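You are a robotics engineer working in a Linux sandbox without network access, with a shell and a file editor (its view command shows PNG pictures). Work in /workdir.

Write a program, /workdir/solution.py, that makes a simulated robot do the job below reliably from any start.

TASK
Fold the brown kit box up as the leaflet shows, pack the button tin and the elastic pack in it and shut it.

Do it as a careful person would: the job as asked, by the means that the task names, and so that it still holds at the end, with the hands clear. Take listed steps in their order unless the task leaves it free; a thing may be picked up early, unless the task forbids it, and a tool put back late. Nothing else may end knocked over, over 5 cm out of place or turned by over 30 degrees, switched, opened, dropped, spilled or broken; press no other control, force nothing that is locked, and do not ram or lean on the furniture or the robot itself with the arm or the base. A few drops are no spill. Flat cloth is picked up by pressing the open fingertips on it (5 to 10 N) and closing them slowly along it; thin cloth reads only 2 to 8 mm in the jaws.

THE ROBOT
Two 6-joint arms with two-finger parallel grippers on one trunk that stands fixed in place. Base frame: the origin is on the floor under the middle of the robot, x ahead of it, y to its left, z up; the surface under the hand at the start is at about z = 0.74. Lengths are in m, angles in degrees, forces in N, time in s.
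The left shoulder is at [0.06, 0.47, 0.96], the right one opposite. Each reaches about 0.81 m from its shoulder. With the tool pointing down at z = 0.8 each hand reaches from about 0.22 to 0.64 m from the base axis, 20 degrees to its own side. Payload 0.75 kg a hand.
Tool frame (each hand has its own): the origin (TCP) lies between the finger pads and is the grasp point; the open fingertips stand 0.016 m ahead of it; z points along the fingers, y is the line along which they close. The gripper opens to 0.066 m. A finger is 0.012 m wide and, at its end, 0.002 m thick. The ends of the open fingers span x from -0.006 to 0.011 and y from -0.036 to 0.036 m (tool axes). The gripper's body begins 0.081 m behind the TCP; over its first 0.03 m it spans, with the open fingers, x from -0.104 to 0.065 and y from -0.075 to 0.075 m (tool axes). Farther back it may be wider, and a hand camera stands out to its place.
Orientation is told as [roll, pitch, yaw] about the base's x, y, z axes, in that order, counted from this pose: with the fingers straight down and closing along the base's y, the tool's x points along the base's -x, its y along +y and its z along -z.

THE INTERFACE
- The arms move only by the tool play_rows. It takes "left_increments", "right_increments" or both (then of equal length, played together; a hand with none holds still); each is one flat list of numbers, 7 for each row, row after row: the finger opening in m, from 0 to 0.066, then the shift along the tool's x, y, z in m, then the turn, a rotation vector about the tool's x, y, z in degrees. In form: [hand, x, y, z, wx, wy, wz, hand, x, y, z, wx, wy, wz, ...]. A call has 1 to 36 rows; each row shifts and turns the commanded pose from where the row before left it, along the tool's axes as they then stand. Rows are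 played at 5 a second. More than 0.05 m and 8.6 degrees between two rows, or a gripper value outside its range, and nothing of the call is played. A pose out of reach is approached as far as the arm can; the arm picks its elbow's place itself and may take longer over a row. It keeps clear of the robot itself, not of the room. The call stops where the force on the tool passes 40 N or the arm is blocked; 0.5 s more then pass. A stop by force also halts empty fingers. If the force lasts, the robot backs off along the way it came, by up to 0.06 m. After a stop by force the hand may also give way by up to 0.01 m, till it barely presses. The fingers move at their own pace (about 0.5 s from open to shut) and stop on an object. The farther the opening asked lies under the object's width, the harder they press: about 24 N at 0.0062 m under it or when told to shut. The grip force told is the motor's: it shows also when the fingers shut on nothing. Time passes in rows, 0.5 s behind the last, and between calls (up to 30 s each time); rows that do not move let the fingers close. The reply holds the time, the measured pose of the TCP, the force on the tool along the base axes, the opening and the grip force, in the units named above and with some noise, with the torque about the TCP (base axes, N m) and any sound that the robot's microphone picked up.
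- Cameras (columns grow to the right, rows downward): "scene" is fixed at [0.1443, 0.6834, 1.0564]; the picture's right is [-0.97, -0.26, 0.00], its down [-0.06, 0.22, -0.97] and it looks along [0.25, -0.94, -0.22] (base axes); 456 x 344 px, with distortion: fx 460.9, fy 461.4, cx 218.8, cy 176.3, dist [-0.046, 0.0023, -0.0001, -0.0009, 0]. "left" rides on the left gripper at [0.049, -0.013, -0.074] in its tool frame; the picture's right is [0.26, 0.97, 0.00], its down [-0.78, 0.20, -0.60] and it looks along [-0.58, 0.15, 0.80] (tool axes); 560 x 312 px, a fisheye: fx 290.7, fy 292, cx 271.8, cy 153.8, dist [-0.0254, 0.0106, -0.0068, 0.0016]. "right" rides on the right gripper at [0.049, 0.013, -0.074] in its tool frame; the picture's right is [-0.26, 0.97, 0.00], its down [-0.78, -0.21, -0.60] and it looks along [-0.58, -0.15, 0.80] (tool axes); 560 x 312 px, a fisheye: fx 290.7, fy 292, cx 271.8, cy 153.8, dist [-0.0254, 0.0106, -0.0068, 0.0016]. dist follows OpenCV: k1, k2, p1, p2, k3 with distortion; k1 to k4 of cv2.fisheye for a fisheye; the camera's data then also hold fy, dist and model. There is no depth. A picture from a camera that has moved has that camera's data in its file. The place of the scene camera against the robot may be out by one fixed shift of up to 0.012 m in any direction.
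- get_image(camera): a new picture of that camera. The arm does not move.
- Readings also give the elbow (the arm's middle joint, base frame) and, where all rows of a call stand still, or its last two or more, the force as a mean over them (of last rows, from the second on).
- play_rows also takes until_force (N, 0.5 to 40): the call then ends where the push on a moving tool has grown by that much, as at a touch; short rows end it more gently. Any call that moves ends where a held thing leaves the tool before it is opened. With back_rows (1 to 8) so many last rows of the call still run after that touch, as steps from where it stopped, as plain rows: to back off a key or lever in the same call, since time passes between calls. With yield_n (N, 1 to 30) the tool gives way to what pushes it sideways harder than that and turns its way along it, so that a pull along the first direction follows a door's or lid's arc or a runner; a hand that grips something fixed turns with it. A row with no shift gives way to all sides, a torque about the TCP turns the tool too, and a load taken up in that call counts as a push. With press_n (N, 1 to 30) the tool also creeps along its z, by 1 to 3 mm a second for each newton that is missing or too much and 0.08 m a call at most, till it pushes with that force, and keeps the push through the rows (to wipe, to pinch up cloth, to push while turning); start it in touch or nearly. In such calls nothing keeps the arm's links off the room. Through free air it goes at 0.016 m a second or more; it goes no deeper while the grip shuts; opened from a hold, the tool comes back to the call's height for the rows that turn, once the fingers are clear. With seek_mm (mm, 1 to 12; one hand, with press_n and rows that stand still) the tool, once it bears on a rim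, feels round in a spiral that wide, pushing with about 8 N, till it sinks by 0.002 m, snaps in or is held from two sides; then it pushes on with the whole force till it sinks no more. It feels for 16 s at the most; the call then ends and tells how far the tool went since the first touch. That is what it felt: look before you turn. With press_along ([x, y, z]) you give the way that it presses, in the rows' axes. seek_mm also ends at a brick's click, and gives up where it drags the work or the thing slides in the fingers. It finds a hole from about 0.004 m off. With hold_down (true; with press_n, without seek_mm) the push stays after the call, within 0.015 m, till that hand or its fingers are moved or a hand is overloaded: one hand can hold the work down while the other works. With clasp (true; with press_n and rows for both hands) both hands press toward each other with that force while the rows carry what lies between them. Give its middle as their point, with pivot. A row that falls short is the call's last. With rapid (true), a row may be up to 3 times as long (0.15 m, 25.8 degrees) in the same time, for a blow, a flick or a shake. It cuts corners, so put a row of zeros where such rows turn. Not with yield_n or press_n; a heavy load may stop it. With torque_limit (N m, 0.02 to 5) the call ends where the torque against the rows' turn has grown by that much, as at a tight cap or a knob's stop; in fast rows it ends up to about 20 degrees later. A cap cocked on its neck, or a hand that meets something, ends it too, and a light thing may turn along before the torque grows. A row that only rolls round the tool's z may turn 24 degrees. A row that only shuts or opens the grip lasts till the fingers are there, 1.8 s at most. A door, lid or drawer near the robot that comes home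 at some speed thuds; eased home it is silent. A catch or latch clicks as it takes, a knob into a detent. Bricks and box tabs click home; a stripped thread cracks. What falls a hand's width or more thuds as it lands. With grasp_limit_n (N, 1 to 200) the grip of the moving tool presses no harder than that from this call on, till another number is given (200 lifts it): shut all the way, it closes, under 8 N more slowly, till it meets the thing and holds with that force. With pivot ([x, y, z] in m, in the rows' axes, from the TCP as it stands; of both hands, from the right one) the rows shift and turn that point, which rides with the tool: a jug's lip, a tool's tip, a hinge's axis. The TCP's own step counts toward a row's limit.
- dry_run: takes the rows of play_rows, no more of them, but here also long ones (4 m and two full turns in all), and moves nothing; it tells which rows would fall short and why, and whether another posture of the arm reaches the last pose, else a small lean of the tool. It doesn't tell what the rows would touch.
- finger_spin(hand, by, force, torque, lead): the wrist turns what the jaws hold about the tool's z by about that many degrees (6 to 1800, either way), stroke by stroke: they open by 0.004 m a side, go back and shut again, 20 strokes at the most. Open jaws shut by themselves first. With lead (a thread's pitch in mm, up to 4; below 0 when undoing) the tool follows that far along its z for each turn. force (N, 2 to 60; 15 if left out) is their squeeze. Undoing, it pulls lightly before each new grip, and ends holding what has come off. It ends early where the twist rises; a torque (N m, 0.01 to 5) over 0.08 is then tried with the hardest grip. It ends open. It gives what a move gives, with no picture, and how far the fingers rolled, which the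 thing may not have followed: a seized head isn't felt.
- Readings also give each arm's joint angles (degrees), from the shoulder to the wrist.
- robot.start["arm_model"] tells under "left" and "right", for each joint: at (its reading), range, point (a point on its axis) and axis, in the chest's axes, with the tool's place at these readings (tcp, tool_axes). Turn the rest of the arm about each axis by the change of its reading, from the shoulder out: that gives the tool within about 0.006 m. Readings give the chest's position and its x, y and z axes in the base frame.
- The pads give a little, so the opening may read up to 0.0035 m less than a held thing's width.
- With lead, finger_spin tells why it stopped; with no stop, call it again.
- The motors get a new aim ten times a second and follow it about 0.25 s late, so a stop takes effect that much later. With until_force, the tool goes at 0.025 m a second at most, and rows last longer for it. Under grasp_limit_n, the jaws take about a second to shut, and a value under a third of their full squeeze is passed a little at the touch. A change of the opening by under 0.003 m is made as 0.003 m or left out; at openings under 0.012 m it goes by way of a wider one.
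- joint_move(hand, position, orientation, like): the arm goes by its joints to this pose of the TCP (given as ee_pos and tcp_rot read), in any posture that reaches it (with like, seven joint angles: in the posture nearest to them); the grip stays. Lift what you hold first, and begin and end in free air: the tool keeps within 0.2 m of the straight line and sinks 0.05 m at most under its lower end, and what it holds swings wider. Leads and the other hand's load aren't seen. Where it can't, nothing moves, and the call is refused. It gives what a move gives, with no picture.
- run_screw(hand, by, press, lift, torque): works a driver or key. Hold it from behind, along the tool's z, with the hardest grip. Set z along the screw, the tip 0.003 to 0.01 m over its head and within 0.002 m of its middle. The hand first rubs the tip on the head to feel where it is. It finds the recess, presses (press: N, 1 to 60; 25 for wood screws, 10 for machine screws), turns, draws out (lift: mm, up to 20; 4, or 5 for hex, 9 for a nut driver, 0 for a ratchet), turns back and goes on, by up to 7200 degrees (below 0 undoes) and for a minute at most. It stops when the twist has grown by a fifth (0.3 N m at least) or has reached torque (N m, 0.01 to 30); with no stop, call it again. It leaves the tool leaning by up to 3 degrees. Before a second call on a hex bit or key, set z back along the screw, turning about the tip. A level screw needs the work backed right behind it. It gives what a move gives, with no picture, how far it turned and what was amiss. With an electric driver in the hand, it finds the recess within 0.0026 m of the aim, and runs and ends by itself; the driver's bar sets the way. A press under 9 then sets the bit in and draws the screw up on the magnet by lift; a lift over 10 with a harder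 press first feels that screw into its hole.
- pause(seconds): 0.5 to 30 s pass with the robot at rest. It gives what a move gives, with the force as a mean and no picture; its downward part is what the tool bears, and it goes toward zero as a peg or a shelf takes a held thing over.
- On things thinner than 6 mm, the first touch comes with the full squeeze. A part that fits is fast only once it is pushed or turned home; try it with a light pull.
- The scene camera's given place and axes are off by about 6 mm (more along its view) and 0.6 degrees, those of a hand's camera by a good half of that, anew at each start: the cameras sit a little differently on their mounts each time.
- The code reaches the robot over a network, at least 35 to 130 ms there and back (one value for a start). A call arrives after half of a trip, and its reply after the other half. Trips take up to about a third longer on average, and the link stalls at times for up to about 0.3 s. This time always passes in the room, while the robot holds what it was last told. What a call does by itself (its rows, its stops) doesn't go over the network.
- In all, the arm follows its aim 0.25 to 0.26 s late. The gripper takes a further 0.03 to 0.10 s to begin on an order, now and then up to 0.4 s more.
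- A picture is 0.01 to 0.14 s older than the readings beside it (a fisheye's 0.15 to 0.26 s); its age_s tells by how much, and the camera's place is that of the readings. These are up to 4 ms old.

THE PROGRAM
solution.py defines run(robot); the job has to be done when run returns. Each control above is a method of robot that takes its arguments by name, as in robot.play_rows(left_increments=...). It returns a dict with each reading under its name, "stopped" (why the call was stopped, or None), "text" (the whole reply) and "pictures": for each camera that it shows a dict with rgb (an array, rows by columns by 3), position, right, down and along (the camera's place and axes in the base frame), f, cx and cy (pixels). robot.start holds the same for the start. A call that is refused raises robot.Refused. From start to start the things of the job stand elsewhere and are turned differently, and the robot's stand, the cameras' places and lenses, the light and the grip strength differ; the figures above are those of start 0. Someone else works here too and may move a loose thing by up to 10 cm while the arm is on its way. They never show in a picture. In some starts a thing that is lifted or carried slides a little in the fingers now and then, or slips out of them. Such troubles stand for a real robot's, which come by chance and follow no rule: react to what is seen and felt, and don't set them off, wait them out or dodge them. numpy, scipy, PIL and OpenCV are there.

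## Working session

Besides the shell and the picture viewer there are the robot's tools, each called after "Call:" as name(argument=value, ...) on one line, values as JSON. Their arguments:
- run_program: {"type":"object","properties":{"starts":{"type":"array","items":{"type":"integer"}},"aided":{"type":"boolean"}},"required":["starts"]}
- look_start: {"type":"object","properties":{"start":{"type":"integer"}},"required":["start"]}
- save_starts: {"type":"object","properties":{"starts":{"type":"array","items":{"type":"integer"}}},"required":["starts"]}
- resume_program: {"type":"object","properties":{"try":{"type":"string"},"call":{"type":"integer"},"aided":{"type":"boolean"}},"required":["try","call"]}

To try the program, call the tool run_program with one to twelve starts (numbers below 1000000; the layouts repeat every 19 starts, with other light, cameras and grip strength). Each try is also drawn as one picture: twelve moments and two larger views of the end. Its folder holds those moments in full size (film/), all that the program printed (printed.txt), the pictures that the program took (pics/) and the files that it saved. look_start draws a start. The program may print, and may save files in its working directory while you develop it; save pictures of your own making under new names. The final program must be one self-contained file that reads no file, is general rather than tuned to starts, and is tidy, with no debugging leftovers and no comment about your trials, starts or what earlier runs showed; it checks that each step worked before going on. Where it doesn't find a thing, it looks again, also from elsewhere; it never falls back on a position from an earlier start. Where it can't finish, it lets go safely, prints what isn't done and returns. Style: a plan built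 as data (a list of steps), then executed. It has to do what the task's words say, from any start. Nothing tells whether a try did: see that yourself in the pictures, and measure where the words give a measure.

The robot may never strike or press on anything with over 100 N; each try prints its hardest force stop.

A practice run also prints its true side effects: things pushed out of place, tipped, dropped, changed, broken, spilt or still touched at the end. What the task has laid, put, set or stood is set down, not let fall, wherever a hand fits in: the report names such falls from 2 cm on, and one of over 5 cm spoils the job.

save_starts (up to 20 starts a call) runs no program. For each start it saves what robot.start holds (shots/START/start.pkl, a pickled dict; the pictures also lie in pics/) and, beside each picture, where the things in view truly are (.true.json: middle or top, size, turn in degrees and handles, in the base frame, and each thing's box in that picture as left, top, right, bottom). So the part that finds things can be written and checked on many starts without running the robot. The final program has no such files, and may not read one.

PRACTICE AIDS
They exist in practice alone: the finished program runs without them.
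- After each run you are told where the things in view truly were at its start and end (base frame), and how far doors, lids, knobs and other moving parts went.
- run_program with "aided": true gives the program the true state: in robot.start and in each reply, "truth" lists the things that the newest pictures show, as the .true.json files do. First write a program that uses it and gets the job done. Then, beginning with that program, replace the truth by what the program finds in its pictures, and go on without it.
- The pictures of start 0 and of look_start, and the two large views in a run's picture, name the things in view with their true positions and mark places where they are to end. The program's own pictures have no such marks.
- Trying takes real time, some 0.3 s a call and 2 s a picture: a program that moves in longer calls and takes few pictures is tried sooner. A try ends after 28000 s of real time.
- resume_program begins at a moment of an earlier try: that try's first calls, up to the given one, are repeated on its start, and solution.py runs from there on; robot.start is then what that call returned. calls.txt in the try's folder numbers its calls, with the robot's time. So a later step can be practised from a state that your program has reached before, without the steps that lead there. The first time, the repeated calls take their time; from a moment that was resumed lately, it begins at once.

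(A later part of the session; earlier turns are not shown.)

Call:
run_program(starts=[0,2,4,5,7,8,11,16], aided=true)

```text
start 0: the program ran to its end; ended at 429 s after 314 calls; force stops 0; side effects: none; picture: runs/077_start0/film.png
truly, at the start (base frame, m): brown kit box middle [0.327, -0.231, 0.741], turned 178.0 degrees; button tin middle [0.308, 0.124, 0.755], turned -98.0 degrees; brown kit box inside top [0.327, -0.232, 0.743], turned 178.0 degrees; elastic pack middle [0.39, 0.106, 0.755], turned -107.0 degrees; brown kit box left side middle [0.448, -0.234, 0.741], turned to 0.0 degrees (shut 90.0, open 0.0); brown kit box back wall middle [0.324, -0.342, 0.741], turned to -0.0 degrees (shut 90.0, open 0.0); brown kit box front wall middle [0.33, -0.12, 0.741], turned to -0.0 degrees (shut 90.0, open 0.0); brown kit box left back ear middle [0.445, -0.345, 0.741], turned to 0.0 degrees (shut 90.0, open 0.0); brown kit box left front ear middle [0.451, -0.122, 0.741], turned to -0.0 degrees (shut 90.0, open 0.0); notions tray middle [0.349, 0.115, 0.746], turned -102.0 degrees; brown kit box wall top middle [0.331, -0.092, 0.741], turned to -0.0 degrees (shut 90.0, open 0.0); brown kit box right side middle [0.206, -0.227, 0.741], turned to 0.0 degrees (shut 90.0, open 0.0); brown kit box inner wall middle [0.332, -0.064, 0.741], turned to -0.0 degrees (shut 90.0, open 0.0); brown kit box right back ear middle [0.203, -0.338, 0.741], turned to 0.0 degrees (shut 90.0, open 0.0); brown kit box right front ear middle [0.21, -0.115, 0.741], turned to -0.0 degrees (shut 90.0, open 0.0); brown kit box lid middle [0.321, -0.448, 0.741], turned to 0.0 degrees (shut 90.0, open 0.0)
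truly, at the end (base frame, m): brown kit box middle [0.332, -0.172, 0.742], turned -176.0 degrees; button tin middle [0.308, 0.124, 0.755], turned -98.0 degrees; brown kit box inside top [0.333, -0.174, 0.743], turned -176.0 degrees; elastic pack middle [0.39, 0.106, 0.755], turned -107.0 degrees; brown kit box inner wall middle [0.322, -0.015, 0.761], turned to 45.6 degrees (shut 90.0, open 0.0); brown kit box lid middle [0.347, -0.389, 0.742], turned to -0.1 degrees (shut 90.0, open 0.0); brown kit box lid flap middle [0.353, -0.49, 0.742], turned to 0.3 degrees (shut 90.0, open 0.0); notions tray middle [0.349, 0.115, 0.746], turned -102.0 degrees; brown kit box wall top middle [0.323, -0.034, 0.742], turned to 6.2 degrees (shut 90.0, open 0.0); brown kit box right lid wing middle [0.236, -0.4, 0.742], turned to 0.6 degrees (shut 90.0, open 0.0); brown kit box left lid wing middle [0.458, -0.385, 0.742], turned to 0.8 degrees (shut 90.0, open 0.0); brown kit box left front ear middle [0.398, -0.081, 0.771], turned to 82.2 degrees (shut 90.0, open 0.0); brown kit box front wall middle [0.325, -0.061, 0.742], turned to -0.7 degrees (shut 90.0, open 0.0); brown kit box right front ear middle [0.257, -0.092, 0.77], turned to 85.1 degrees (shut 90.0, open 0.0); brown kit box back wall middle [0.34, -0.283, 0.742], turned to 0.2 degrees (shut 90.0, open 0.0); brown kit box right back ear middle [0.266, -0.26, 0.769], turned to 89.4 degrees (shut 90.0, open 0.0)
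truly, parts that move: brown kit box left side turns from 90 (shut) to 0 (open) degrees: 0 at the start, 0 to 148.8 on the way, 80.9 at the end; brown kit box back wall turns from 90 (shut) to 0 (open) degrees: -0 at the start, -0.7 to 1.2 on the way, 0.2 at the end; brown kit box front wall turns from 90 (shut) to 0 (open) degrees: -0 at the start, -0.7 to 8.9 on the way, -0.7 at the end; brown kit box left back ear turns from 90 (shut) to 0 (open) degrees: 0 at the start, -36.4 to 151.1 on the way, 87.5 at the end; brown kit box left front ear turns from 90 (shut) to 0 (open) degrees: -0 at the start, -36.4 to 145.6 on the way, 82.2 at the end; brown kit box wall top turns from 90 (shut) to 0 (open) degrees: -0 at the start, -0 to 17.9 on the way, 6.2 at the end; brown kit box right side turns from 90 (shut) to 0 (open) degrees: 0 at the start, 0 to 152.9 on the way, 83.4 at the end; brown kit box inner wall turns from 90 (shut) to 0 (open) degrees: -0 at the start, -0 to 79.7 on the way, 45.6 at the end
crease the top of the front wall: the box is not to be made out
crease the top of the front wall: a move would fall short
crease the top of the front wall: a move would fall short
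Not done: crease the top of the front wall; raise the front wall; roll the front wall over the ears; click the tabs home; raise the back wall; fold the near wing in; fold the far wing in; fold the flap in; draw the box within the left hand's reach; pack the button tin; pack the elastic pack; shut the lid

start 2: the program ran to its end; ended at 679 s after 555 calls; force stops 2, the hardest at 40 N; side effects: none; picture: runs/077_start2/film.png
truly, at the start (base frame, m): brown kit box middle [0.324, -0.17, 0.741], turned 152.0 degrees; button tin middle [0.396, 0.163, 0.755], turned 100.0 degrees; brown kit box inside top [0.324, -0.172, 0.743], turned 152.0 degrees; elastic pack middle [0.312, 0.154, 0.755], turned 91.0 degrees; notions tray middle [0.354, 0.159, 0.746], turned 96.0 degrees; brown kit box right front ear middle [0.269, -0.015, 0.741], turned to -0.0 degrees (shut 90.0, open 0.0); brown kit box front wall middle [0.376, -0.072, 0.741], turned to -0.0 degrees (shut 90.0, open 0.0); brown kit box inner wall middle [0.402, -0.023, 0.741], turned to -0.0 degrees (shut 90.0, open 0.0); brown kit box right side middle [0.217, -0.114, 0.741], turned to 0.0 degrees (shut 90.0, open 0.0); brown kit box back wall middle [0.273, -0.269, 0.741], turned to -0.0 degrees (shut 90.0, open 0.0); brown kit box left side middle [0.432, -0.226, 0.741], turned to 0.0 degrees (shut 90.0, open 0.0); brown kit box wall top middle [0.389, -0.047, 0.741], turned to -0.0 degrees (shut 90.0, open 0.0); brown kit box right back ear middle [0.166, -0.212, 0.741], turned to 0.0 degrees (shut 90.0, open 0.0); brown kit box left front ear middle [0.484, -0.127, 0.741], turned to -0.0 degrees (shut 90.0, open 0.0); brown kit box left back ear middle [0.38, -0.324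, 0.741], turned to 0.0 degrees (shut 90.0, open 0.0); brown kit box lid middle [0.224, -0.363, 0.741], turned to -0.0 degrees (shut 90.0, open 0.0)
truly, at the end (base frame, m): brown kit box middle [0.355, -0.128, 0.742], turned -179.0 degrees; button tin middle [0.396, 0.163, 0.755], turned 100.0 degrees; brown kit box inside top [0.355, -0.13, 0.743], turned -179.0 degrees; elastic pack middle [0.312, 0.154, 0.755], turned 91.0 degrees; brown kit box inner wall middle [0.352, -0.002, 0.782], turned to 69.7 degrees (shut 90.0, open 0.0); brown kit box wall top middle [0.352, 0.008, 0.758], turned to 32.3 degrees (shut 90.0, open 0.0); notions tray middle [0.354, 0.159, 0.746], turned 96.0 degrees; brown kit box lid flap middle [0.363, -0.447, 0.742], turned to 0.0 degrees (shut 90.0, open 0.0); brown kit box lid middle [0.361, -0.345, 0.741], turned to 0.0 degrees (shut 90.0, open 0.0); brown kit box front wall middle [0.353, -0.018, 0.749], turned to 16.6 degrees (shut 90.0, open 0.0); brown kit box right front ear middle [0.28, -0.037, 0.77], turned to 70.3 degrees (shut 90.0, open 0.0); brown kit box left front ear middle [0.421, -0.041, 0.767], turned to 86.5 degrees (shut 90.0, open 0.0); brown kit box right lid wing middle [0.25, -0.351, 0.742], turned to 0.4 degrees (shut 90.0, open 0.0); brown kit box left lid wing middle [0.472, -0.346, 0.742], turned to 0.6 degrees (shut 90.0, open 0.0); brown kit box right back ear middle [0.283, -0.221, 0.77], turned to 73.2 degrees (shut 90.0, open 0.0); brown kit box back wall middle [0.358, -0.239, 0.742], turned to -0.0 degrees (shut 90.0, open 0.0)
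truly, parts that move: brown kit box right front ear turns from 90 (shut) to 0 (open) degrees: -0 at the start, -46.7 to 151.8 on the way, 70.3 at the end; brown kit box front wall turns from 90 (shut) to 0 (open) degrees: -0 at the start, -0 to 90.6 on the way, 16.6 at the end; brown kit box inner wall turns from 90 (shut) to 0 (open) degrees: -0 at the start, -0 to 121.6 on the way, 69.7 at the end; brown kit box right side turns from 90 (shut) to 0 (open) degrees: 0 at the start, 0 to 152.3 on the way, 80.3 at the end; brown kit box back wall turns from 90 (shut) to 0 (open) degrees: -0 at the start, -0.8 to 1.1 on the way, -0 at the end; brown kit box left side turns from 90 (shut) to 0 (open) degrees: 0 at the start, 0 to 147.9 on the way, 88.1 at the end; brown kit box wall top turns from 90 (shut) to 0 (open) degrees: -0 at the start, -0 to 60.3 on the way, 32.3 at the end; brown kit box right back ear turns from 90 (shut) to 0 (open) degrees: 0 at the start, -50.5 to 155.7 on the way, 73.2 at the end
click the tabs home: the front wall is not rolled over
click the tabs home: the front wall is not rolled over
click the tabs home: the front wall is not rolled over
Not done: click the tabs home; raise the back wall; fold the near wing in; fold the far wing in; fold the flap in; draw the box within the left hand's reach; pack the button tin; pack the elastic pack; shut the lid

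start 4: the program ran to its end; ended at 400 s after 314 calls; force stops 0; side effects: none; picture: runs/077_start4/film.png
truly, at the start (base frame, m): brown kit box middle [0.335, -0.146, 0.741], turned 152.0 degrees; button tin middle [0.428, 0.227, 0.755], turned -164.0 degrees; brown kit box inside top [0.334, -0.147, 0.743], turned 152.0 degrees; elastic pack middle [0.446, 0.145, 0.755], turned -173.0 degrees; brown kit box right front ear middle [0.281, 0.011, 0.741], turned to -0.0 degrees (shut 90.0, open 0.0); brown kit box back wall middle [0.283, -0.244, 0.741], turned to -0.0 degrees (shut 90.0, open 0.0); brown kit box right side middle [0.228, -0.089, 0.741], turned to 0.0 degrees (shut 90.0, open 0.0); brown kit box front wall middle [0.387, -0.047, 0.741], turned to -0.0 degrees (shut 90.0, open 0.0); brown kit box left side middle [0.442, -0.203, 0.741], turned to 0.0 degrees (shut 90.0, open 0.0); brown kit box wall top middle [0.4, -0.023, 0.741], turned to -0.0 degrees (shut 90.0, open 0.0); brown kit box inner wall middle [0.413, 0.001, 0.741], turned to -0.0 degrees (shut 90.0, open 0.0); brown kit box right back ear middle [0.176, -0.187, 0.741], turned to 0.0 degrees (shut 90.0, open 0.0); brown kit box left back ear middle [0.39, -0.3, 0.741], turned to 0.0 degrees (shut 90.0, open 0.0); brown kit box left front ear middle [0.495, -0.103, 0.741], turned to -0.0 degrees (shut 90.0, open 0.0); notions tray middle [0.437, 0.186, 0.746], turned -168.0 degrees; brown kit box lid middle [0.233, -0.337, 0.741], turned to -0.0 degrees (shut 90.0, open 0.0)
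truly, at the end (base frame, m): brown kit box middle [0.337, -0.169, 0.742], turned -177.0 degrees; button tin middle [0.428, 0.227, 0.755], turned -164.0 degrees; brown kit box inside top [0.337, -0.17, 0.743], turned -177.0 degrees; elastic pack middle [0.446, 0.145, 0.755], turned -173.0 degrees; brown kit box inner wall middle [0.33, -0.013, 0.765], turned to 11.5 degrees (shut 90.0, open 0.0); brown kit box lid middle [0.347, -0.386, 0.741], turned to 0.0 degrees (shut 90.0, open 0.0); brown kit box lid flap middle [0.352, -0.487, 0.742], turned to 0.1 degrees (shut 90.0, open 0.0); brown kit box wall top middle [0.331, -0.03, 0.744], turned to 41.7 degrees (shut 90.0, open 0.0); brown kit box right lid wing middle [0.236, -0.394, 0.742], turned to 0.7 degrees (shut 90.0, open 0.0); brown kit box left lid wing middle [0.458, -0.384, 0.742], turned to 0.9 degrees (shut 90.0, open 0.0); brown kit box left front ear middle [0.404, -0.078, 0.77], turned to 82.4 degrees (shut 90.0, open 0.0); brown kit box front wall middle [0.332, -0.057, 0.742], turned to -0.9 degrees (shut 90.0, open 0.0); brown kit box right front ear middle [0.263, -0.086, 0.77], turned to 84.3 degrees (shut 90.0, open 0.0); brown kit box back wall middle [0.342, -0.28, 0.742], turned to 0.2 degrees (shut 90.0, open 0.0); brown kit box right back ear middle [0.269, -0.255, 0.769], turned to 90.1 degrees (shut 90.0, open 0.0); brown kit box left back ear middle [0.413, -0.25, 0.77], turned to 86.5 degrees (shut 90.0, open 0.0)
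truly, parts that move: brown kit box right front ear turns from 90 (shut) to 0 (open) degrees: -0 at the start, -49.2 to 148.7 on the way, 84.3 at the end; brown kit box back wall turns from 90 (shut) to 0 (open) degrees: -0 at the start, -1.2 to 3.2 on the way, 0.2 at the end; brown kit box right side turns from 90 (shut) to 0 (open) degrees: 0 at the start, 0 to 153 on the way, 83.9 at the end; brown kit box front wall turns from 90 (shut) to 0 (open) degrees: -0 at the start, -0.9 to 8.7 on the way, -0.9 at the end; brown kit box left side turns from 90 (shut) to 0 (open) degrees: 0 at the start, 0 to 151 on the way, 81.9 at the end; brown kit box wall top turns from 90 (shut) to 0 (open) degrees: -0 at the start, -0 to 73.7 on the way, 41.7 at the end; brown kit box inner wall turns from 90 (shut) to 0 (open) degrees: -0 at the start, -0 to 26.8 on the way, 11.5 at the end; brown kit box right back ear turns from 90 (shut) to 0 (open) degrees: 0 at the start, -53.1 to 155.6 on the way, 90.1 at the end
crease the top of the front wall: the box is not to be made out
crease the top of the front wall: a move would fall short
crease the top of the front wall: a move would fall short
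Not done: crease the top of the front wall; raise the front wall; roll the front wall over the ears; click the tabs home; raise the back wall; fold the near wing in; fold the far wing in; fold the flap in; draw the box within the left hand's reach; pack the button tin; pack the elastic pack; shut the lid

start 5: the program ran to its end; ended at 464 s after 361 calls; force stops 0; side effects: none; picture: runs/077_start5/film.png
truly, at the start (base frame, m): brown kit box middle [0.326, -0.056, 0.741], turned 172.0 degrees; button tin middle [0.445, 0.222, 0.755], turned 11.0 degrees; brown kit box inside top [0.326, -0.058, 0.743], turned 172.0 degrees; elastic pack middle [0.435, 0.305, 0.755], turned 2.0 degrees; brown kit box back wall middle [0.309, -0.166, 0.741], turned to -0.0 degrees (shut 90.0, open 0.0); brown kit box left side middle [0.446, -0.074, 0.741], turned to 0.0 degrees (shut 90.0, open 0.0); brown kit box left back ear middle [0.429, -0.183, 0.741], turned to 0.0 degrees (shut 90.0, open 0.0); notions tray middle [0.44, 0.263, 0.746], turned 7.0 degrees; brown kit box right side middle [0.206, -0.038, 0.741], turned to 0.0 degrees (shut 90.0, open 0.0); brown kit box right back ear middle [0.19, -0.148, 0.741], turned to 0.0 degrees (shut 90.0, open 0.0); brown kit box lid middle [0.294, -0.271, 0.741], turned to -0.0 degrees (shut 90.0, open 0.0); brown kit box front wall middle [0.342, 0.054, 0.741], turned to -0.0 degrees (shut 90.0, open 0.0); brown kit box left lid wing middle [0.403, -0.29, 0.741], turned to 0.0 degrees (shut 90.0, open 0.0); brown kit box wall top middle [0.346, 0.082, 0.741], turned to -0.0 degrees (shut 90.0, open 0.0); brown kit box left front ear middle [0.462, 0.037, 0.741], turned to -0.0 degrees (shut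 90.0, open 0.0); brown kit box right lid wing middle [0.183, -0.258, 0.741], turned to 0.0 degrees (shut 90.0, open 0.0)
truly, at the end (base frame, m): brown kit box middle [0.34, -0.177, 0.742], turned -177.0 degrees; button tin middle [0.445, 0.222, 0.755], turned 11.0 degrees; brown kit box inside top [0.34, -0.179, 0.743], turned -177.0 degrees; elastic pack middle [0.435, 0.305, 0.755], turned 2.0 degrees; brown kit box inner wall middle [0.333, -0.02, 0.761], turned to 46.2 degrees (shut 90.0, open 0.0); brown kit box lid middle [0.351, -0.394, 0.741], turned to 0.0 degrees (shut 90.0, open 0.0); brown kit box lid flap middle [0.356, -0.495, 0.742], turned to 0.2 degrees (shut 90.0, open 0.0); brown kit box wall top middle [0.334, -0.038, 0.742], turned to 5.4 degrees (shut 90.0, open 0.0); brown kit box right lid wing middle [0.24, -0.403, 0.742], turned to 0.7 degrees (shut 90.0, open 0.0); brown kit box left lid wing middle [0.462, -0.392, 0.742], turned to 0.8 degrees (shut 90.0, open 0.0); brown kit box left front ear middle [0.408, -0.087, 0.771], turned to 83.1 degrees (shut 90.0, open 0.0); brown kit box front wall middle [0.335, -0.066, 0.742], turned to -0.7 degrees (shut 90.0, open 0.0); brown kit box right front ear middle [0.266, -0.095, 0.77], turned to 84.2 degrees (shut 90.0, open 0.0); brown kit box back wall middle [0.346, -0.288, 0.742], turned to 0.1 degrees (shut 90.0, open 0.0); brown kit box right back ear middle [0.272, -0.265, 0.769], turned to 86.8 degrees (shut 90.0, open 0.0); brown kit box left back ear middle [0.418, -0.258, 0.77], turned to 87.4 degrees (shut 90.0, open 0.0)
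truly, parts that move: brown kit box back wall turns from 90 (shut) to 0 (open) degrees: -0 at the start, -1 to 1.1 on the way, 0.1 at the end; brown kit box left side turns from 90 (shut) to 0 (open) degrees: 0 at the start, 0 to 149.5 on the way, 80.9 at the end; brown kit box left back ear turns from 90 (shut) to 0 (open) degrees: 0 at the start, -39.2 to 151.5 on the way, 87.4 at the end; brown kit box right side turns from 90 (shut) to 0 (open) degrees: 0 at the start, 0 to 152.7 on the way, 83.2 at the end; brown kit box right back ear turns from 90 (shut) to 0 (open) degrees: 0 at the start, -52.1 to 150.4 on the way, 86.8 at the end; brown kit box lid turns from 90 (shut) to 0 (open) degrees: -0 at the start, -0.2 to 3 on the way, 0 at the end; brown kit box front wall turns from 90 (shut) to 0 (open) degrees: -0 at the start, -0.7 to 8.3 on the way, -0.7 at the end; brown kit box left lid wing turns from 90 (shut) to 0 (open) degrees: 0 at the start, 0 to 0.9 on the way, 0.8 at the end
lift the far side: the side still lies flat
crease the top of the front wall: the box is not to be made out
crease the top of the front wall: a move would fall short
crease the top of the front wall: a move would fall short
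Not done: crease the top of the front wall; raise the front wall; roll the front wall over the ears; click the tabs home; raise the back wall; fold the near wing in; fold the far wing in; fold the flap in; draw the box within the left hand's reach; pack the button tin; pack the elastic pack; shut the lid

start 7: the program ran to its end; ended at 408 s after 314 calls; force stops 0; side effects: none; picture: runs/077_start7/film.png
truly, at the start (base frame, m): brown kit box middle [0.387, -0.194, 0.741], turned -154.0 degrees; button tin middle [0.429, 0.219, 0.755], turned 173.0 degrees; brown kit box inside top [0.388, -0.196, 0.743], turned -154.0 degrees; elastic pack middle [0.413, 0.136, 0.755], turned 164.0 degrees; brown kit box right side middle [0.278, -0.247, 0.741], turned to 0.0 degrees (shut 90.0, open 0.0); brown kit box front wall middle [0.339, -0.094, 0.741], turned to -0.0 degrees (shut 90.0, open 0.0); brown kit box back wall middle [0.435, -0.295, 0.741], turned to -0.0 degrees (shut 90.0, open 0.0); brown kit box wall top middle [0.327, -0.069, 0.741], turned to -0.0 degrees (shut 90.0, open 0.0); brown kit box right back ear middle [0.326, -0.347, 0.741], turned to 0.0 degrees (shut 90.0, open 0.0); brown kit box right front ear middle [0.229, -0.145, 0.741], turned to -0.0 degrees (shut 90.0, open 0.0); brown kit box left side middle [0.496, -0.142, 0.741], turned to 0.0 degrees (shut 90.0, open 0.0); brown kit box inner wall middle [0.315, -0.044, 0.741], turned to -0.0 degrees (shut 90.0, open 0.0); brown kit box left back ear middle [0.544, -0.242, 0.741], turned to 0.0 degrees (shut 90.0, open 0.0); brown kit box left front ear middle [0.447, -0.041, 0.741], turned to -0.0 degrees (shut 90.0, open 0.0); notions tray middle [0.421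, 0.178, 0.746], turned 169.0 degrees; brown kit box lid middle [0.481, -0.39, 0.741], turned to 0.0 degrees (shut 90.0, open 0.0)
truly, at the end (base frame, m): brown kit box middle [0.332, -0.173, 0.742], turned -177.0 degrees; button tin middle [0.429, 0.219, 0.755], turned 173.0 degrees; brown kit box inside top [0.332, -0.175, 0.743], turned -177.0 degrees; elastic pack middle [0.413, 0.136, 0.755], turned 164.0 degrees; brown kit box lid middle [0.345, -0.39, 0.741], turned to 0.0 degrees (shut 90.0, open 0.0); brown kit box inner wall middle [0.322, -0.016, 0.762], turned to 48.2 degrees (shut 90.0, open 0.0); brown kit box lid flap middle [0.351, -0.492, 0.742], turned to 0.0 degrees (shut 90.0, open 0.0); brown kit box right lid wing middle [0.234, -0.4, 0.742], turned to 0.5 degrees (shut 90.0, open 0.0); brown kit box left lid wing middle [0.456, -0.387, 0.742], turned to 0.8 degrees (shut 90.0, open 0.0); brown kit box wall top middle [0.324, -0.034, 0.742], turned to 3.5 degrees (shut 90.0, open 0.0); brown kit box back wall middle [0.339, -0.284, 0.742], turned to -0.0 degrees (shut 90.0, open 0.0); brown kit box left back ear middle [0.41, -0.253, 0.77], turned to 87.0 degrees (shut 90.0, open 0.0); brown kit box right back ear middle [0.265, -0.26, 0.769], turned to 90.6 degrees (shut 90.0, open 0.0); brown kit box front wall middle [0.325, -0.062, 0.742], turned to 0.6 degrees (shut 90.0, open 0.0); brown kit box right front ear middle [0.256, -0.09, 0.769], turned to 81.0 degrees (shut 90.0, open 0.0); brown kit box left front ear middle [0.398, -0.083, 0.77], turned to 83.8 degrees (shut 90.0, open 0.0)
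truly, parts that move: brown kit box right side turns from 90 (shut) to 0 (open) degrees: 0 at the start, 0 to 151.7 on the way, 83.1 at the end; brown kit box front wall turns from 90 (shut) to 0 (open) degrees: -0 at the start, -0 to 8.3 on the way, 0.6 at the end; brown kit box back wall turns from 90 (shut) to 0 (open) degrees: -0 at the start, -1 to 1.1 on the way, -0 at the end; brown kit box wall top turns from 90 (shut) to 0 (open) degrees: -0 at the start, -0 to 15 on the way, 3.5 at the end; brown kit box right back ear turns from 90 (shut) to 0 (open) degrees: 0 at the start, -48.6 to 155.7 on the way, 90.6 at the end; brown kit box right front ear turns from 90 (shut) to 0 (open) degrees: -0 at the start, -46.5 to 143.1 on the way, 81 at the end; brown kit box left side turns from 90 (shut) to 0 (open) degrees: 0 at the start, -0.4 to 150.8 on the way, 80.6 at the end; brown kit box inner wall turns from 90 (shut) to 0 (open) degrees: -0 at the start, -0 to 83.6 on the way, 48.2 at the end
crease the top of the front wall: the box is not to be made out
crease the top of the front wall: a move would fall short
crease the top of the front wall: a move would fall short
Not done: crease the top of the front wall; raise the front wall; roll the front wall over the ears; click the tabs home; raise the back wall; fold the near wing in; fold the far wing in; fold the flap in; draw the box within the left hand's reach; pack the button tin; pack the elastic pack; shut the lid

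start 8: the program ran to its end; ended at 568 s after 425 calls; force stops 0; side effects: none; picture: runs/077_start8/film.png
truly, at the start (base frame, m): brown kit box middle [0.327, -0.126, 0.741], turned -172.0 degrees; button tin middle [0.38, 0.261, 0.755], turned 176.0 degrees; brown kit box inside top [0.327, -0.128, 0.743], turned -172.0 degrees; elastic pack middle [0.368, 0.178, 0.755], turned 167.0 degrees; brown kit box left side middle [0.447, -0.11, 0.741], turned to 0.0 degrees (shut 90.0, open 0.0); brown kit box back wall middle [0.341, -0.236, 0.741], turned to -0.0 degrees (shut 90.0, open 0.0); brown kit box left back ear middle [0.461, -0.219, 0.741], turned to 0.0 degrees (shut 90.0, open 0.0); brown kit box front wall middle [0.312, -0.016, 0.741], turned to -0.0 degrees (shut 90.0, open 0.0); brown kit box left front ear middle [0.431, 0.002, 0.741], turned to -0.0 degrees (shut 90.0, open 0.0); brown kit box right side middle [0.206, -0.142, 0.741], turned to 0.0 degrees (shut 90.0, open 0.0); brown kit box wall top middle [0.308, 0.012, 0.741], turned to -0.0 degrees (shut 90.0, open 0.0); brown kit box right back ear middle [0.221, -0.252, 0.741], turned to 0.0 degrees (shut 90.0, open 0.0); brown kit box lid middle [0.356, -0.341, 0.741], turned to 0.0 degrees (shut 90.0, open 0.0); brown kit box left lid wing middle [0.466, -0.33, 0.741], turned to 0.0 degrees (shut 90.0, open 0.0); notions tray middle [0.374, 0.22, 0.746], turned 172.0 degrees; brown kit box inner wall middle [0.304, 0.039, 0.741], turned to -0.0 degrees (shut 90.0, open 0.0)
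truly, at the end (base frame, m): brown kit box middle [0.353, -0.216, 0.741], turned -180.0 degrees; button tin middle [0.38, 0.261, 0.755], turned 176.0 degrees; brown kit box inside top [0.353, -0.218, 0.743], turned -180.0 degrees; elastic pack middle [0.368, 0.178, 0.755], turned 167.0 degrees; brown kit box lid middle [0.354, -0.434, 0.741], turned to -0.0 degrees (shut 90.0, open 0.0); brown kit box right back ear middle [0.284, -0.3, 0.766], turned to 90.3 degrees (shut 90.0, open 0.0); brown kit box back wall middle [0.354, -0.328, 0.741], turned to 0.0 degrees (shut 90.0, open 0.0); brown kit box left back ear middle [0.423, -0.3, 0.767], turned to 88.2 degrees (shut 90.0, open 0.0); brown kit box inner wall middle [0.353, -0.084, 0.789], turned to 7.7 degrees (shut 90.0, open 0.0); brown kit box right lid wing middle [0.243, -0.437, 0.742], turned to 0.4 degrees (shut 90.0, open 0.0); brown kit box left lid wing middle [0.465, -0.436, 0.742], turned to 0.7 degrees (shut 90.0, open 0.0); notions tray middle [0.374, 0.22, 0.746], turned 172.0 degrees; brown kit box lid flap middle [0.355, -0.535, 0.742], turned to 0.0 degrees (shut 90.0, open 0.0); brown kit box wall top middle [0.352, -0.083, 0.762], turned to 64.7 degrees (shut 90.0, open 0.0); brown kit box right side middle [0.256, -0.217, 0.766], turned to 89.1 degrees (shut 90.0, open 0.0); brown kit box front wall middle [0.353, -0.107, 0.75], turned to 19.8 degrees (shut 90.0, open 0.0)
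truly, parts that move: brown kit box left side turns from 90 (shut) to 0 (open) degrees: 0 at the start, 0 to 147.9 on the way, 88 at the end; brown kit box back wall turns from 90 (shut) to 0 (open) degrees: -0 at the start, -1.2 to 1.7 on the way, 0 at the end; brown kit box left back ear turns from 90 (shut) to 0 (open) degrees: 0 at the start, -32.7 to 152.5 on the way, 88.2 at the end; brown kit box front wall turns from 90 (shut) to 0 (open) degrees: -0 at the start, -0 to 91.1 on the way, 19.8 at the end; brown kit box left front ear turns from 90 (shut) to 0 (open) degrees: -0 at the start, -32.7 to 147.9 on the way, 84.2 at the end; brown kit box right side turns from 90 (shut) to 0 (open) degrees: 0 at the start, 0 to 152.5 on the way, 89.1 at the end; brown kit box wall top turns from 90 (shut) to 0 (open) degrees: -0 at the start, -0 to 121.8 on the way, 64.7 at the end; brown kit box right back ear turns from 90 (shut) to 0 (open) degrees: 0 at the start, -51.4 to 155.9 on the way, 90.3 at the end
roll the front wall over the ears: the front wall is not rolled over
roll the front wall over the ears: the front wall is not rolled over
roll the front wall over the ears: the front wall is not rolled over
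Not done: roll the front wall over the ears; click the tabs home; raise the back wall; fold the near wing in; fold the far wing in; fold the flap in; draw the box within the left hand's reach; pack the button tin; pack the elastic pack; shut the lid

start 11: the program ran to its end; ended at 749 s after 560 calls; force stops 0; side effects: none; picture: runs/077_start11/film.png
truly, at the start (base frame, m): brown kit box middle [0.453, -0.21, 0.741], turned -177.0 degrees; button tin middle [0.374, 0.091, 0.755], turned -21.0 degrees; brown kit box inside top [0.453, -0.212, 0.743], turned -177.0 degrees; elastic pack middle [0.409, 0.168, 0.755], turned -30.0 degrees; brown kit box right side middle [0.332, -0.216, 0.741], turned to 0.0 degrees (shut 90.0, open 0.0); brown kit box right front ear middle [0.327, -0.103, 0.741], turned to -0.0 degrees (shut 90.0, open 0.0); notions tray middle [0.392, 0.129, 0.746], turned -25.0 degrees; brown kit box right back ear middle [0.337, -0.326, 0.741], turned to 0.0 degrees (shut 90.0, open 0.0); brown kit box front wall middle [0.448, -0.099, 0.741], turned to -0.0 degrees (shut 90.0, open 0.0); brown kit box back wall middle [0.458, -0.321, 0.741], turned to -0.0 degrees (shut 90.0, open 0.0); brown kit box inner wall middle [0.445, -0.044, 0.741], turned to -0.0 degrees (shut 90.0, open 0.0); brown kit box wall top middle [0.446, -0.071, 0.741], turned to -0.0 degrees (shut 90.0, open 0.0); brown kit box left side middle [0.574, -0.204, 0.741], turned to 0.0 degrees (shut 90.0, open 0.0); brown kit box right lid wing middle [0.352, -0.435, 0.741], turned to 0.0 degrees (shut 90.0, open 0.0); brown kit box left front ear middle [0.569, -0.092, 0.741], turned to -0.0 degrees (shut 90.0, open 0.0); brown kit box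 left back ear middle [0.579, -0.315, 0.741], turned to 0.0 degrees (shut 90.0, open 0.0)
truly, at the end (base frame, m): brown kit box wall top middle [0.337, -0.029, 0.79], turned to 93.2 degrees (shut 90.0, open 0.0); notions tray middle [0.392, 0.129, 0.746], turned -25.0 degrees; brown kit box front wall middle [0.336, -0.026, 0.766], turned to 89.4 degrees (shut 90.0, open 0.0); brown kit box lid flap middle [0.337, -0.037, 0.771], turned to 87.1 degrees (shut 90.0, open 0.0); brown kit box inner wall middle [0.337, -0.033, 0.766], turned to 86.0 degrees (shut 90.0, open 0.0); brown kit box back wall middle [0.344, -0.2, 0.766], turned to 87.4 degrees (shut 90.0, open 0.0); brown kit box lid middle [0.341, -0.12, 0.791], turned to 92.5 degrees (shut 90.0, open 0.0); brown kit box right lid wing middle [0.248, -0.12, 0.772], turned to 88.0 degrees (shut 90.0, open 0.0); brown kit box right side middle [0.244, -0.117, 0.766], turned to 90.4 degrees (shut 90.0, open 0.0); brown kit box left side middle [0.437, -0.108, 0.766], turned to 89.8 degrees (shut 90.0, open 0.0)
truly, parts that move: brown kit box right side turns from 90 (shut) to 0 (open) degrees: 0 at the start, 0 to 152.4 on the way, 90.4 at the end; brown kit box right front ear turns from 90 (shut) to 0 (open) degrees: -0 at the start, -47.2 to 146.1 on the way, 89.6 at the end; brown kit box right back ear turns from 90 (shut) to 0 (open) degrees: 0 at the start, -50.9 to 153.6 on the way, 89.4 at the end; brown kit box front wall turns from 90 (shut) to 0 (open) degrees: -0 at the start, -0 to 90.5 on the way, 89.4 at the end; brown kit box back wall turns from 90 (shut) to 0 (open) degrees: -0 at the start, -1.8 to 90.6 on the way, 87.4 at the end; brown kit box inner wall turns from 90 (shut) to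 0 (open) degrees: -0 at the start, -2 to 99.2 on the way, 86 at the end; brown kit box wall top turns from 90 (shut) to 0 (open) degrees: -0 at the start, -0 to 99.7 on the way, 93.2 at the end; brown kit box left side turns from 90 (shut) to 0 (open) degrees: 0 at the start, 0 to 148.3 on the way, 89.8 at the end
The box is folded, packed and shut.

start 16: the program ran to its end; ended at 522 s after 383 calls; force stops 0; side effects: none; picture: runs/077_start16/film.png
truly, at the start (base frame, m): brown kit box middle [0.384, -0.229, 0.741], turned 180.0 degrees; button tin middle [0.453, 0.174, 0.755], turned 177.0 degrees; brown kit box inside top [0.384, -0.231, 0.743], turned 180.0 degrees; elastic pack middle [0.443, 0.09, 0.755], turned 168.0 degrees; brown kit box back wall middle [0.383, -0.34, 0.741], turned to -0.0 degrees (shut 90.0, open 0.0); brown kit box right back ear middle [0.262, -0.339, 0.741], turned to 0.0 degrees (shut 90.0, open 0.0); brown kit box right side middle [0.263, -0.228, 0.741], turned to 0.0 degrees (shut 90.0, open 0.0); brown kit box lid middle [0.382, -0.446, 0.741], turned to 0.0 degrees (shut 90.0, open 0.0); brown kit box left back ear middle [0.504, -0.341, 0.741], turned to 0.0 degrees (shut 90.0, open 0.0); brown kit box left side middle [0.505, -0.23, 0.741], turned to 0.0 degrees (shut 90.0, open 0.0); brown kit box right lid wing middle [0.271, -0.449, 0.741], turned to 0.0 degrees (shut 90.0, open 0.0); brown kit box front wall middle [0.384, -0.118, 0.741], turned to -0.0 degrees (shut 90.0, open 0.0); brown kit box right front ear middle [0.263, -0.116, 0.741], turned to -0.0 degrees (shut 90.0, open 0.0); notions tray middle [0.448, 0.132, 0.746], turned 173.0 degrees; brown kit box left lid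 wing middle [0.493, -0.45, 0.741], turned to 0.0 degrees (shut 90.0, open 0.0); brown kit box wall top middle [0.385, -0.09, 0.741], turned to -0.0 degrees (shut 90.0, open 0.0)
truly, at the end (base frame, m): brown kit box middle [0.336, -0.168, 0.742], turned -176.0 degrees; button tin middle [0.453, 0.174, 0.755], turned 177.0 degrees; brown kit box inside top [0.336, -0.17, 0.743], turned -176.0 degrees; elastic pack middle [0.443, 0.09, 0.755], turned 168.0 degrees; brown kit box inner wall middle [0.325, -0.012, 0.761], turned to 50.3 degrees (shut 90.0, open 0.0); brown kit box lid middle [0.352, -0.385, 0.742], turned to -0.1 degrees (shut 90.0, open 0.0); brown kit box lid flap middle [0.359, -0.486, 0.742], turned to 0.2 degrees (shut 90.0, open 0.0); brown kit box wall top middle [0.326, -0.029, 0.742], turned to 3.7 degrees (shut 90.0, open 0.0); brown kit box right lid wing middle [0.241, -0.396, 0.742], turned to 0.5 degrees (shut 90.0, open 0.0); brown kit box left lid wing middle [0.463, -0.38, 0.742], turned to 0.6 degrees (shut 90.0, open 0.0); brown kit box right front ear middle [0.26, -0.087, 0.77], turned to 83.4 degrees (shut 90.0, open 0.0); brown kit box left front ear middle [0.401, -0.077, 0.77], turned to 83.3 degrees (shut 90.0, open 0.0); brown kit box front wall middle [0.328, -0.057, 0.742], turned to -0.8 degrees (shut 90.0, open 0.0); brown kit box back wall middle [0.344, -0.279, 0.742], turned to 0.2 degrees (shut 90.0, open 0.0); notions tray middle [0.448, 0.132, 0.746], turned 173.0 degrees; brown kit box left back ear middle [0.415, -0.248, 0.769], turned to 85.9 degrees (shut 90.0, open 0.0)
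truly, parts that move: brown kit box back wall turns from 90 (shut) to 0 (open) degrees: -0 at the start, -0.5 to 1 on the way, 0.2 at the end; brown kit box right back ear turns from 90 (shut) to 0 (open) degrees: 0 at the start, -50.7 to 157.2 on the way, 91.4 at the end; brown kit box right side turns from 90 (shut) to 0 (open) degrees: 0 at the start, 0 to 152.3 on the way, 83.5 at the end; brown kit box lid turns from 90 (shut) to 0 (open) degrees: 0 at the start, -0.2 to 2.8 on the way, -0.1 at the end; brown kit box left back ear turns from 90 (shut) to 0 (open) degrees: 0 at the start, -52.2 to 148.5 on the way, 85.9 at the end; brown kit box left side turns from 90 (shut) to 0 (open) degrees: 0 at the start, 0 to 153 on the way, 82.6 at the end; brown kit box right lid wing turns from 90 (shut) to 0 (open) degrees: 0 at the start, 0 to 0.6 on the way, 0.5 at the end; brown kit box front wall turns from 90 (shut) to 0 (open) degrees: -0 at the start, -0.8 to 7.4 on the way, -0.8 at the end
lift the near side: the side still lies flat
lift the near side: the ear is not between the fingers
crease the top of the front wall: the box is not to be made out
crease the top of the front wall: a move would fall short
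crease the top of the front wall: a move would fall short
Not done: crease the top of the front wall; raise the front wall; roll the front wall over the ears; click the tabs home; raise the back wall; fold the near wing in; fold the far wing in; fold the flap in; draw the box within the left hand's reach; pack the button tin; pack the elastic pack; shut the lid
```

```bash
cd /workdir; for s in 0 4 11; do echo == $s; awk '/^STEP 11/{p=1} /^(STEP 12|PRINT)/{p=0} p' runs/077_start$s/log.txt | cut -c1-150 | tail -n +8 | head -12; done
```

```text
== 0
crease_top:1141 r [-98 46 52] e [1 0 1] f [3 2 4] g2.1 box 371 -189 0 tilt 5 F=7 T=3 sN=83 I=3
crease_top:1142 l [-40 134 16] e [5 1 3] f [-4 9 8] g2.1 box 368 -197 -1 tilt 4 T=15 I=17
crease_top:1143 r [-103 42 96] e [-1 0 -1] f [0 -1 -5] g30.0 box 366 -199 -2 tilt 3 F=9 T=13
crease_top:1145 r [-1 -230 170] e [-1 0 0] f [-3 1 -5] g66.0 tilt 3
crease_top:1151 l [-41 133 6] e [4 0 1] f [-2 4 7] g2.4 F=7
crease_top:1152 l [-67 179 7] e [1 -2 2] f [-2 10 5] g2.1 box 349 -150 2 tilt 5 F=0 T=18 I=79
wait tilt 5
look_from_ba:885 r [-31 -228 171] e [-1 2 1] f [8 3 1] g66.0 box 347 -150 1 tilt 5
LOOK 18 r FAIL 108 247 err [2.1 8.4 -0.4] I 15/79~8 T 78/18~8
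LOOK 19 r FAIL 110 247 err [2.1 8.4 -0.4] I 15/79~8 T 78/18~8
look_from_ba:885 r [-1 -209 218] e [-1 1 -2] f [-8 -4 -3] g66.0 tilt 5
LOOK 20 r FAIL 101 202 err [3.1 9.4 -0.4] I 15/79~8 T 78/18~8
== 4
crease_top:1141 r [-96 44 51] e [1 0 1] f [2 1 3] g1.8 box 375 -186 1 tilt 5 sN=83 F=7 T=3 I=3
crease_top:1142 l [-40 134 17] e [5 1 4] f [-5 10 8] g2.2 box 372 -194 -1 tilt 4 T=18 I=16
crease_top:1143 r [-100 40 95] e [-1 0 -1] f [0 -2 -5] g29.9 tilt 3 F=9 T=16
crease_top:1145 r [0 -231 170] e [0 -1 0] f [-1 1 -7] g65.9 tilt 3
crease_top:1151 l [-40 133 5] e [5 0 0] f [-2 4 6] g2.2 box 369 -195 -2 F=6 T=18
crease_top:1152 l [-67 177 9] e [2 -3 4] f [-2 9 7] g2.0 box 347 -146 1 tilt 5 F=0 T=71 I=27
wait tilt 5
look_from_ba:885 r [-30 -229 170] e [0 1 0] f [8 2 -1] g65.9 tilt 5
LOOK 18 r FAIL 112 244 err [1.9 6.4 1.7] I 15/25~8 T 78/73~8
LOOK 19 r FAIL 116 245 err [1.9 6.4 1.7] I 15/25~8 T 78/73~8
look_from_ba:885 r [-1 -210 219] e [-1 0 -1] f [-7 -3 -3] g65.9 tilt 4 T=73 I=25
LOOK 20 r FAIL 100 197 err [1.9 7.4 1.7] I 15/25~8 T 78/73~8
== 11
crease_top:1141 r [-96 45 53] e [2 0 1] f [1 -1 4] g1.8 box 376 -191 -1 tilt 5 sN=83 F=7 I=3 T=3
crease_top:1142 l [-40 133 17] e [5 0 4] f [-6 8 8] g2.3 box 373 -197 -2 tilt 4 I=14 T=20
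crease_top:1143 r [-100 41 99] e [0 0 -1] f [0 -1 -6] g29.9 box 371 -198 -3 tilt 2 F=9 I=12
crease_top:1145 r [0 -229 171] e [0 1 1] f [0 2 -5] g65.8 tilt 2
crease_top:1151 l [-40 133 5] e [5 0 0] f [-2 4 4] g2.3 F=7 T=22
crease_top:1152 l [-71 178 7] e [1 -2 2] f [-2 10 5] g2.1 box 348 -146 0 tilt 4 F=0 I=9 T=89
wait tilt 4
look_from_ba:885 r [-29 -230 172] e [1 0 2] f [7 2 0] g65.8 tilt 4
LOOK 18 r FAIL 124 248 err [1.7 2.3 -0.1] I 15/8~8 T 78/90~8
LOOK 19 r FAIL 125 249 err [1.7 2.3 -0.1] I 15/8~8 T 78/90~8
look_from_ba:885 r [-1 -209 219] e [-1 1 -1] f [-6 -2 -3] g65.8 tilt 3
LOOK 20 r ok 130 198 err [-2.8 -3.2 1.6] I 18/8~6 T 82/91~6
```

```bash
cd /workdir; for s in 0 2 4 5 7 8 11 16; do echo == $s $(awk '/^STEP 11/{p=1} /^(STEP 12|PRINT)/{p=0} p' runs/077_start$s/log.txt | grep -E "114[123]|1152" | sed 's/.*\] g[0-9.]*//' | tr '\n' '|' ) $(grep -B1 "^STEP 11" runs/077_start$s/log.txt | head -1 | cut -c1-50); done
```

```text
38:058: pinch+drag down 28N (T>72) -> open -> press top 20-28N => "heard: click, click", T90 I89. cp 058_start6 front 269. Dwell at T=95 helps. Retry if no click.
40: flap grip-crease to ~105 (low residual => holds lid shut); visit2 on table (P2 pins lid u=56, P1 r=24 to 158deg, hold 10s); pack; L presses wall top, R closes to 55; handover; R backstop; L tucks.
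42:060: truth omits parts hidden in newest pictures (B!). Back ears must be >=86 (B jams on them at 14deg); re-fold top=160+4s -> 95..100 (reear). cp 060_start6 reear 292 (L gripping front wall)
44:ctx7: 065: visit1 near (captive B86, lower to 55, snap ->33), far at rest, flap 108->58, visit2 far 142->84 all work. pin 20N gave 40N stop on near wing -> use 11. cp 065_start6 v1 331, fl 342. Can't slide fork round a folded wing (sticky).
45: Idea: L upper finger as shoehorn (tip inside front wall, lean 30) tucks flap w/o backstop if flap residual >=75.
== 0 box 371 -189 0 tilt 5 F=7 T=3 sN=83 I=3| box 368 -197 -1 tilt 4 T=15 I=17| box 366 -199 -2 tilt 3 F=9 T=13| box 349 -150 2 tilt 5 F=0 T=18 I=79| LOOK 17 l ok 300 334 err [-3.4 -1.4 -0.4]
== 2 box 375 -183 1 tilt 5 F=6 I=2 sN=83 T=3| box 373 -190 -1 tilt 4 I=16 T=18| box 371 -191 -1 tilt 3 F=9 I=15| box 350 -141 2 F=1 I=47 T=49| LOOK 17 l ok 288 304 err [-3.7 -1.1 -0.2]
== 4 box 375 -186 1 tilt 5 sN=83 F=7 T=3 I=3| box 372 -194 -1 tilt 4 T=18 I=16| tilt 3 F=9 T=16| box 347 -146 1 tilt 5 F=0 T=71 I=27| LOOK 17 l ok 304 327 err [-3.3 -1.5 -0.3]
== 5 box 381 -193 0 tilt 5 sN=83 F=6 T=3 I=2| box 378 -201 -1 tilt 4 T=15 I=19| box 375 -202 -2 tilt 3 F=8 I=18| box 355 -156 1 tilt 14 F=2 T=17 I=78| LOOK 19 l ok 288 318 err [-1.5 -2.1 0.1]
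== 7 box 375 -190 0 tilt 5 sN=82 F=6 T=3 I=2| box 373 -197 -1 tilt 4 T=15 I=19| box 370 -198 -2 tilt 2 F=8 T=13 I=17| box 344 -152 1 tilt 8 F=1 I=83| LOOK 17 l ok 287 330 err [0.8 0.2 0.1]
== 8 box 373 -190 -1 tilt 4 F=8 sN=84 T=4 I=3| box 370 -199 -2 tilt 3 T=18 I=13| box 368 -199 -3 tilt 2 B=2 F=9| box 342 -145 0 tilt 5 F=1 T=90 I=9| LOOK 17 l ok 278 317 err [1.5 -0.4 -0.3]
== 11 box 376 -191 -1 tilt 5 sN=83 F=7 I=3 T=3| box 373 -197 -2 tilt 4 I=14 T=20| box 371 -198 -3 tilt 2 F=9 I=12| box 348 -146 0 tilt 4 F=0 I=9 T=89| LOOK 17 l ok 297 315 err [-0.4 -0.7 -0.1]
== 16 box 373 -190 1 tilt 5 sN=83 F=6 T=3 I=2| box 370 -198 -1 tilt 5 T=15 I=20| box 368 -199 -2 tilt 4| box 348 -151 2 tilt 7 F=1 T=12 I=85| LOOK 20 l ok 287 324 err [-2.2 -0.4 0.6]
```

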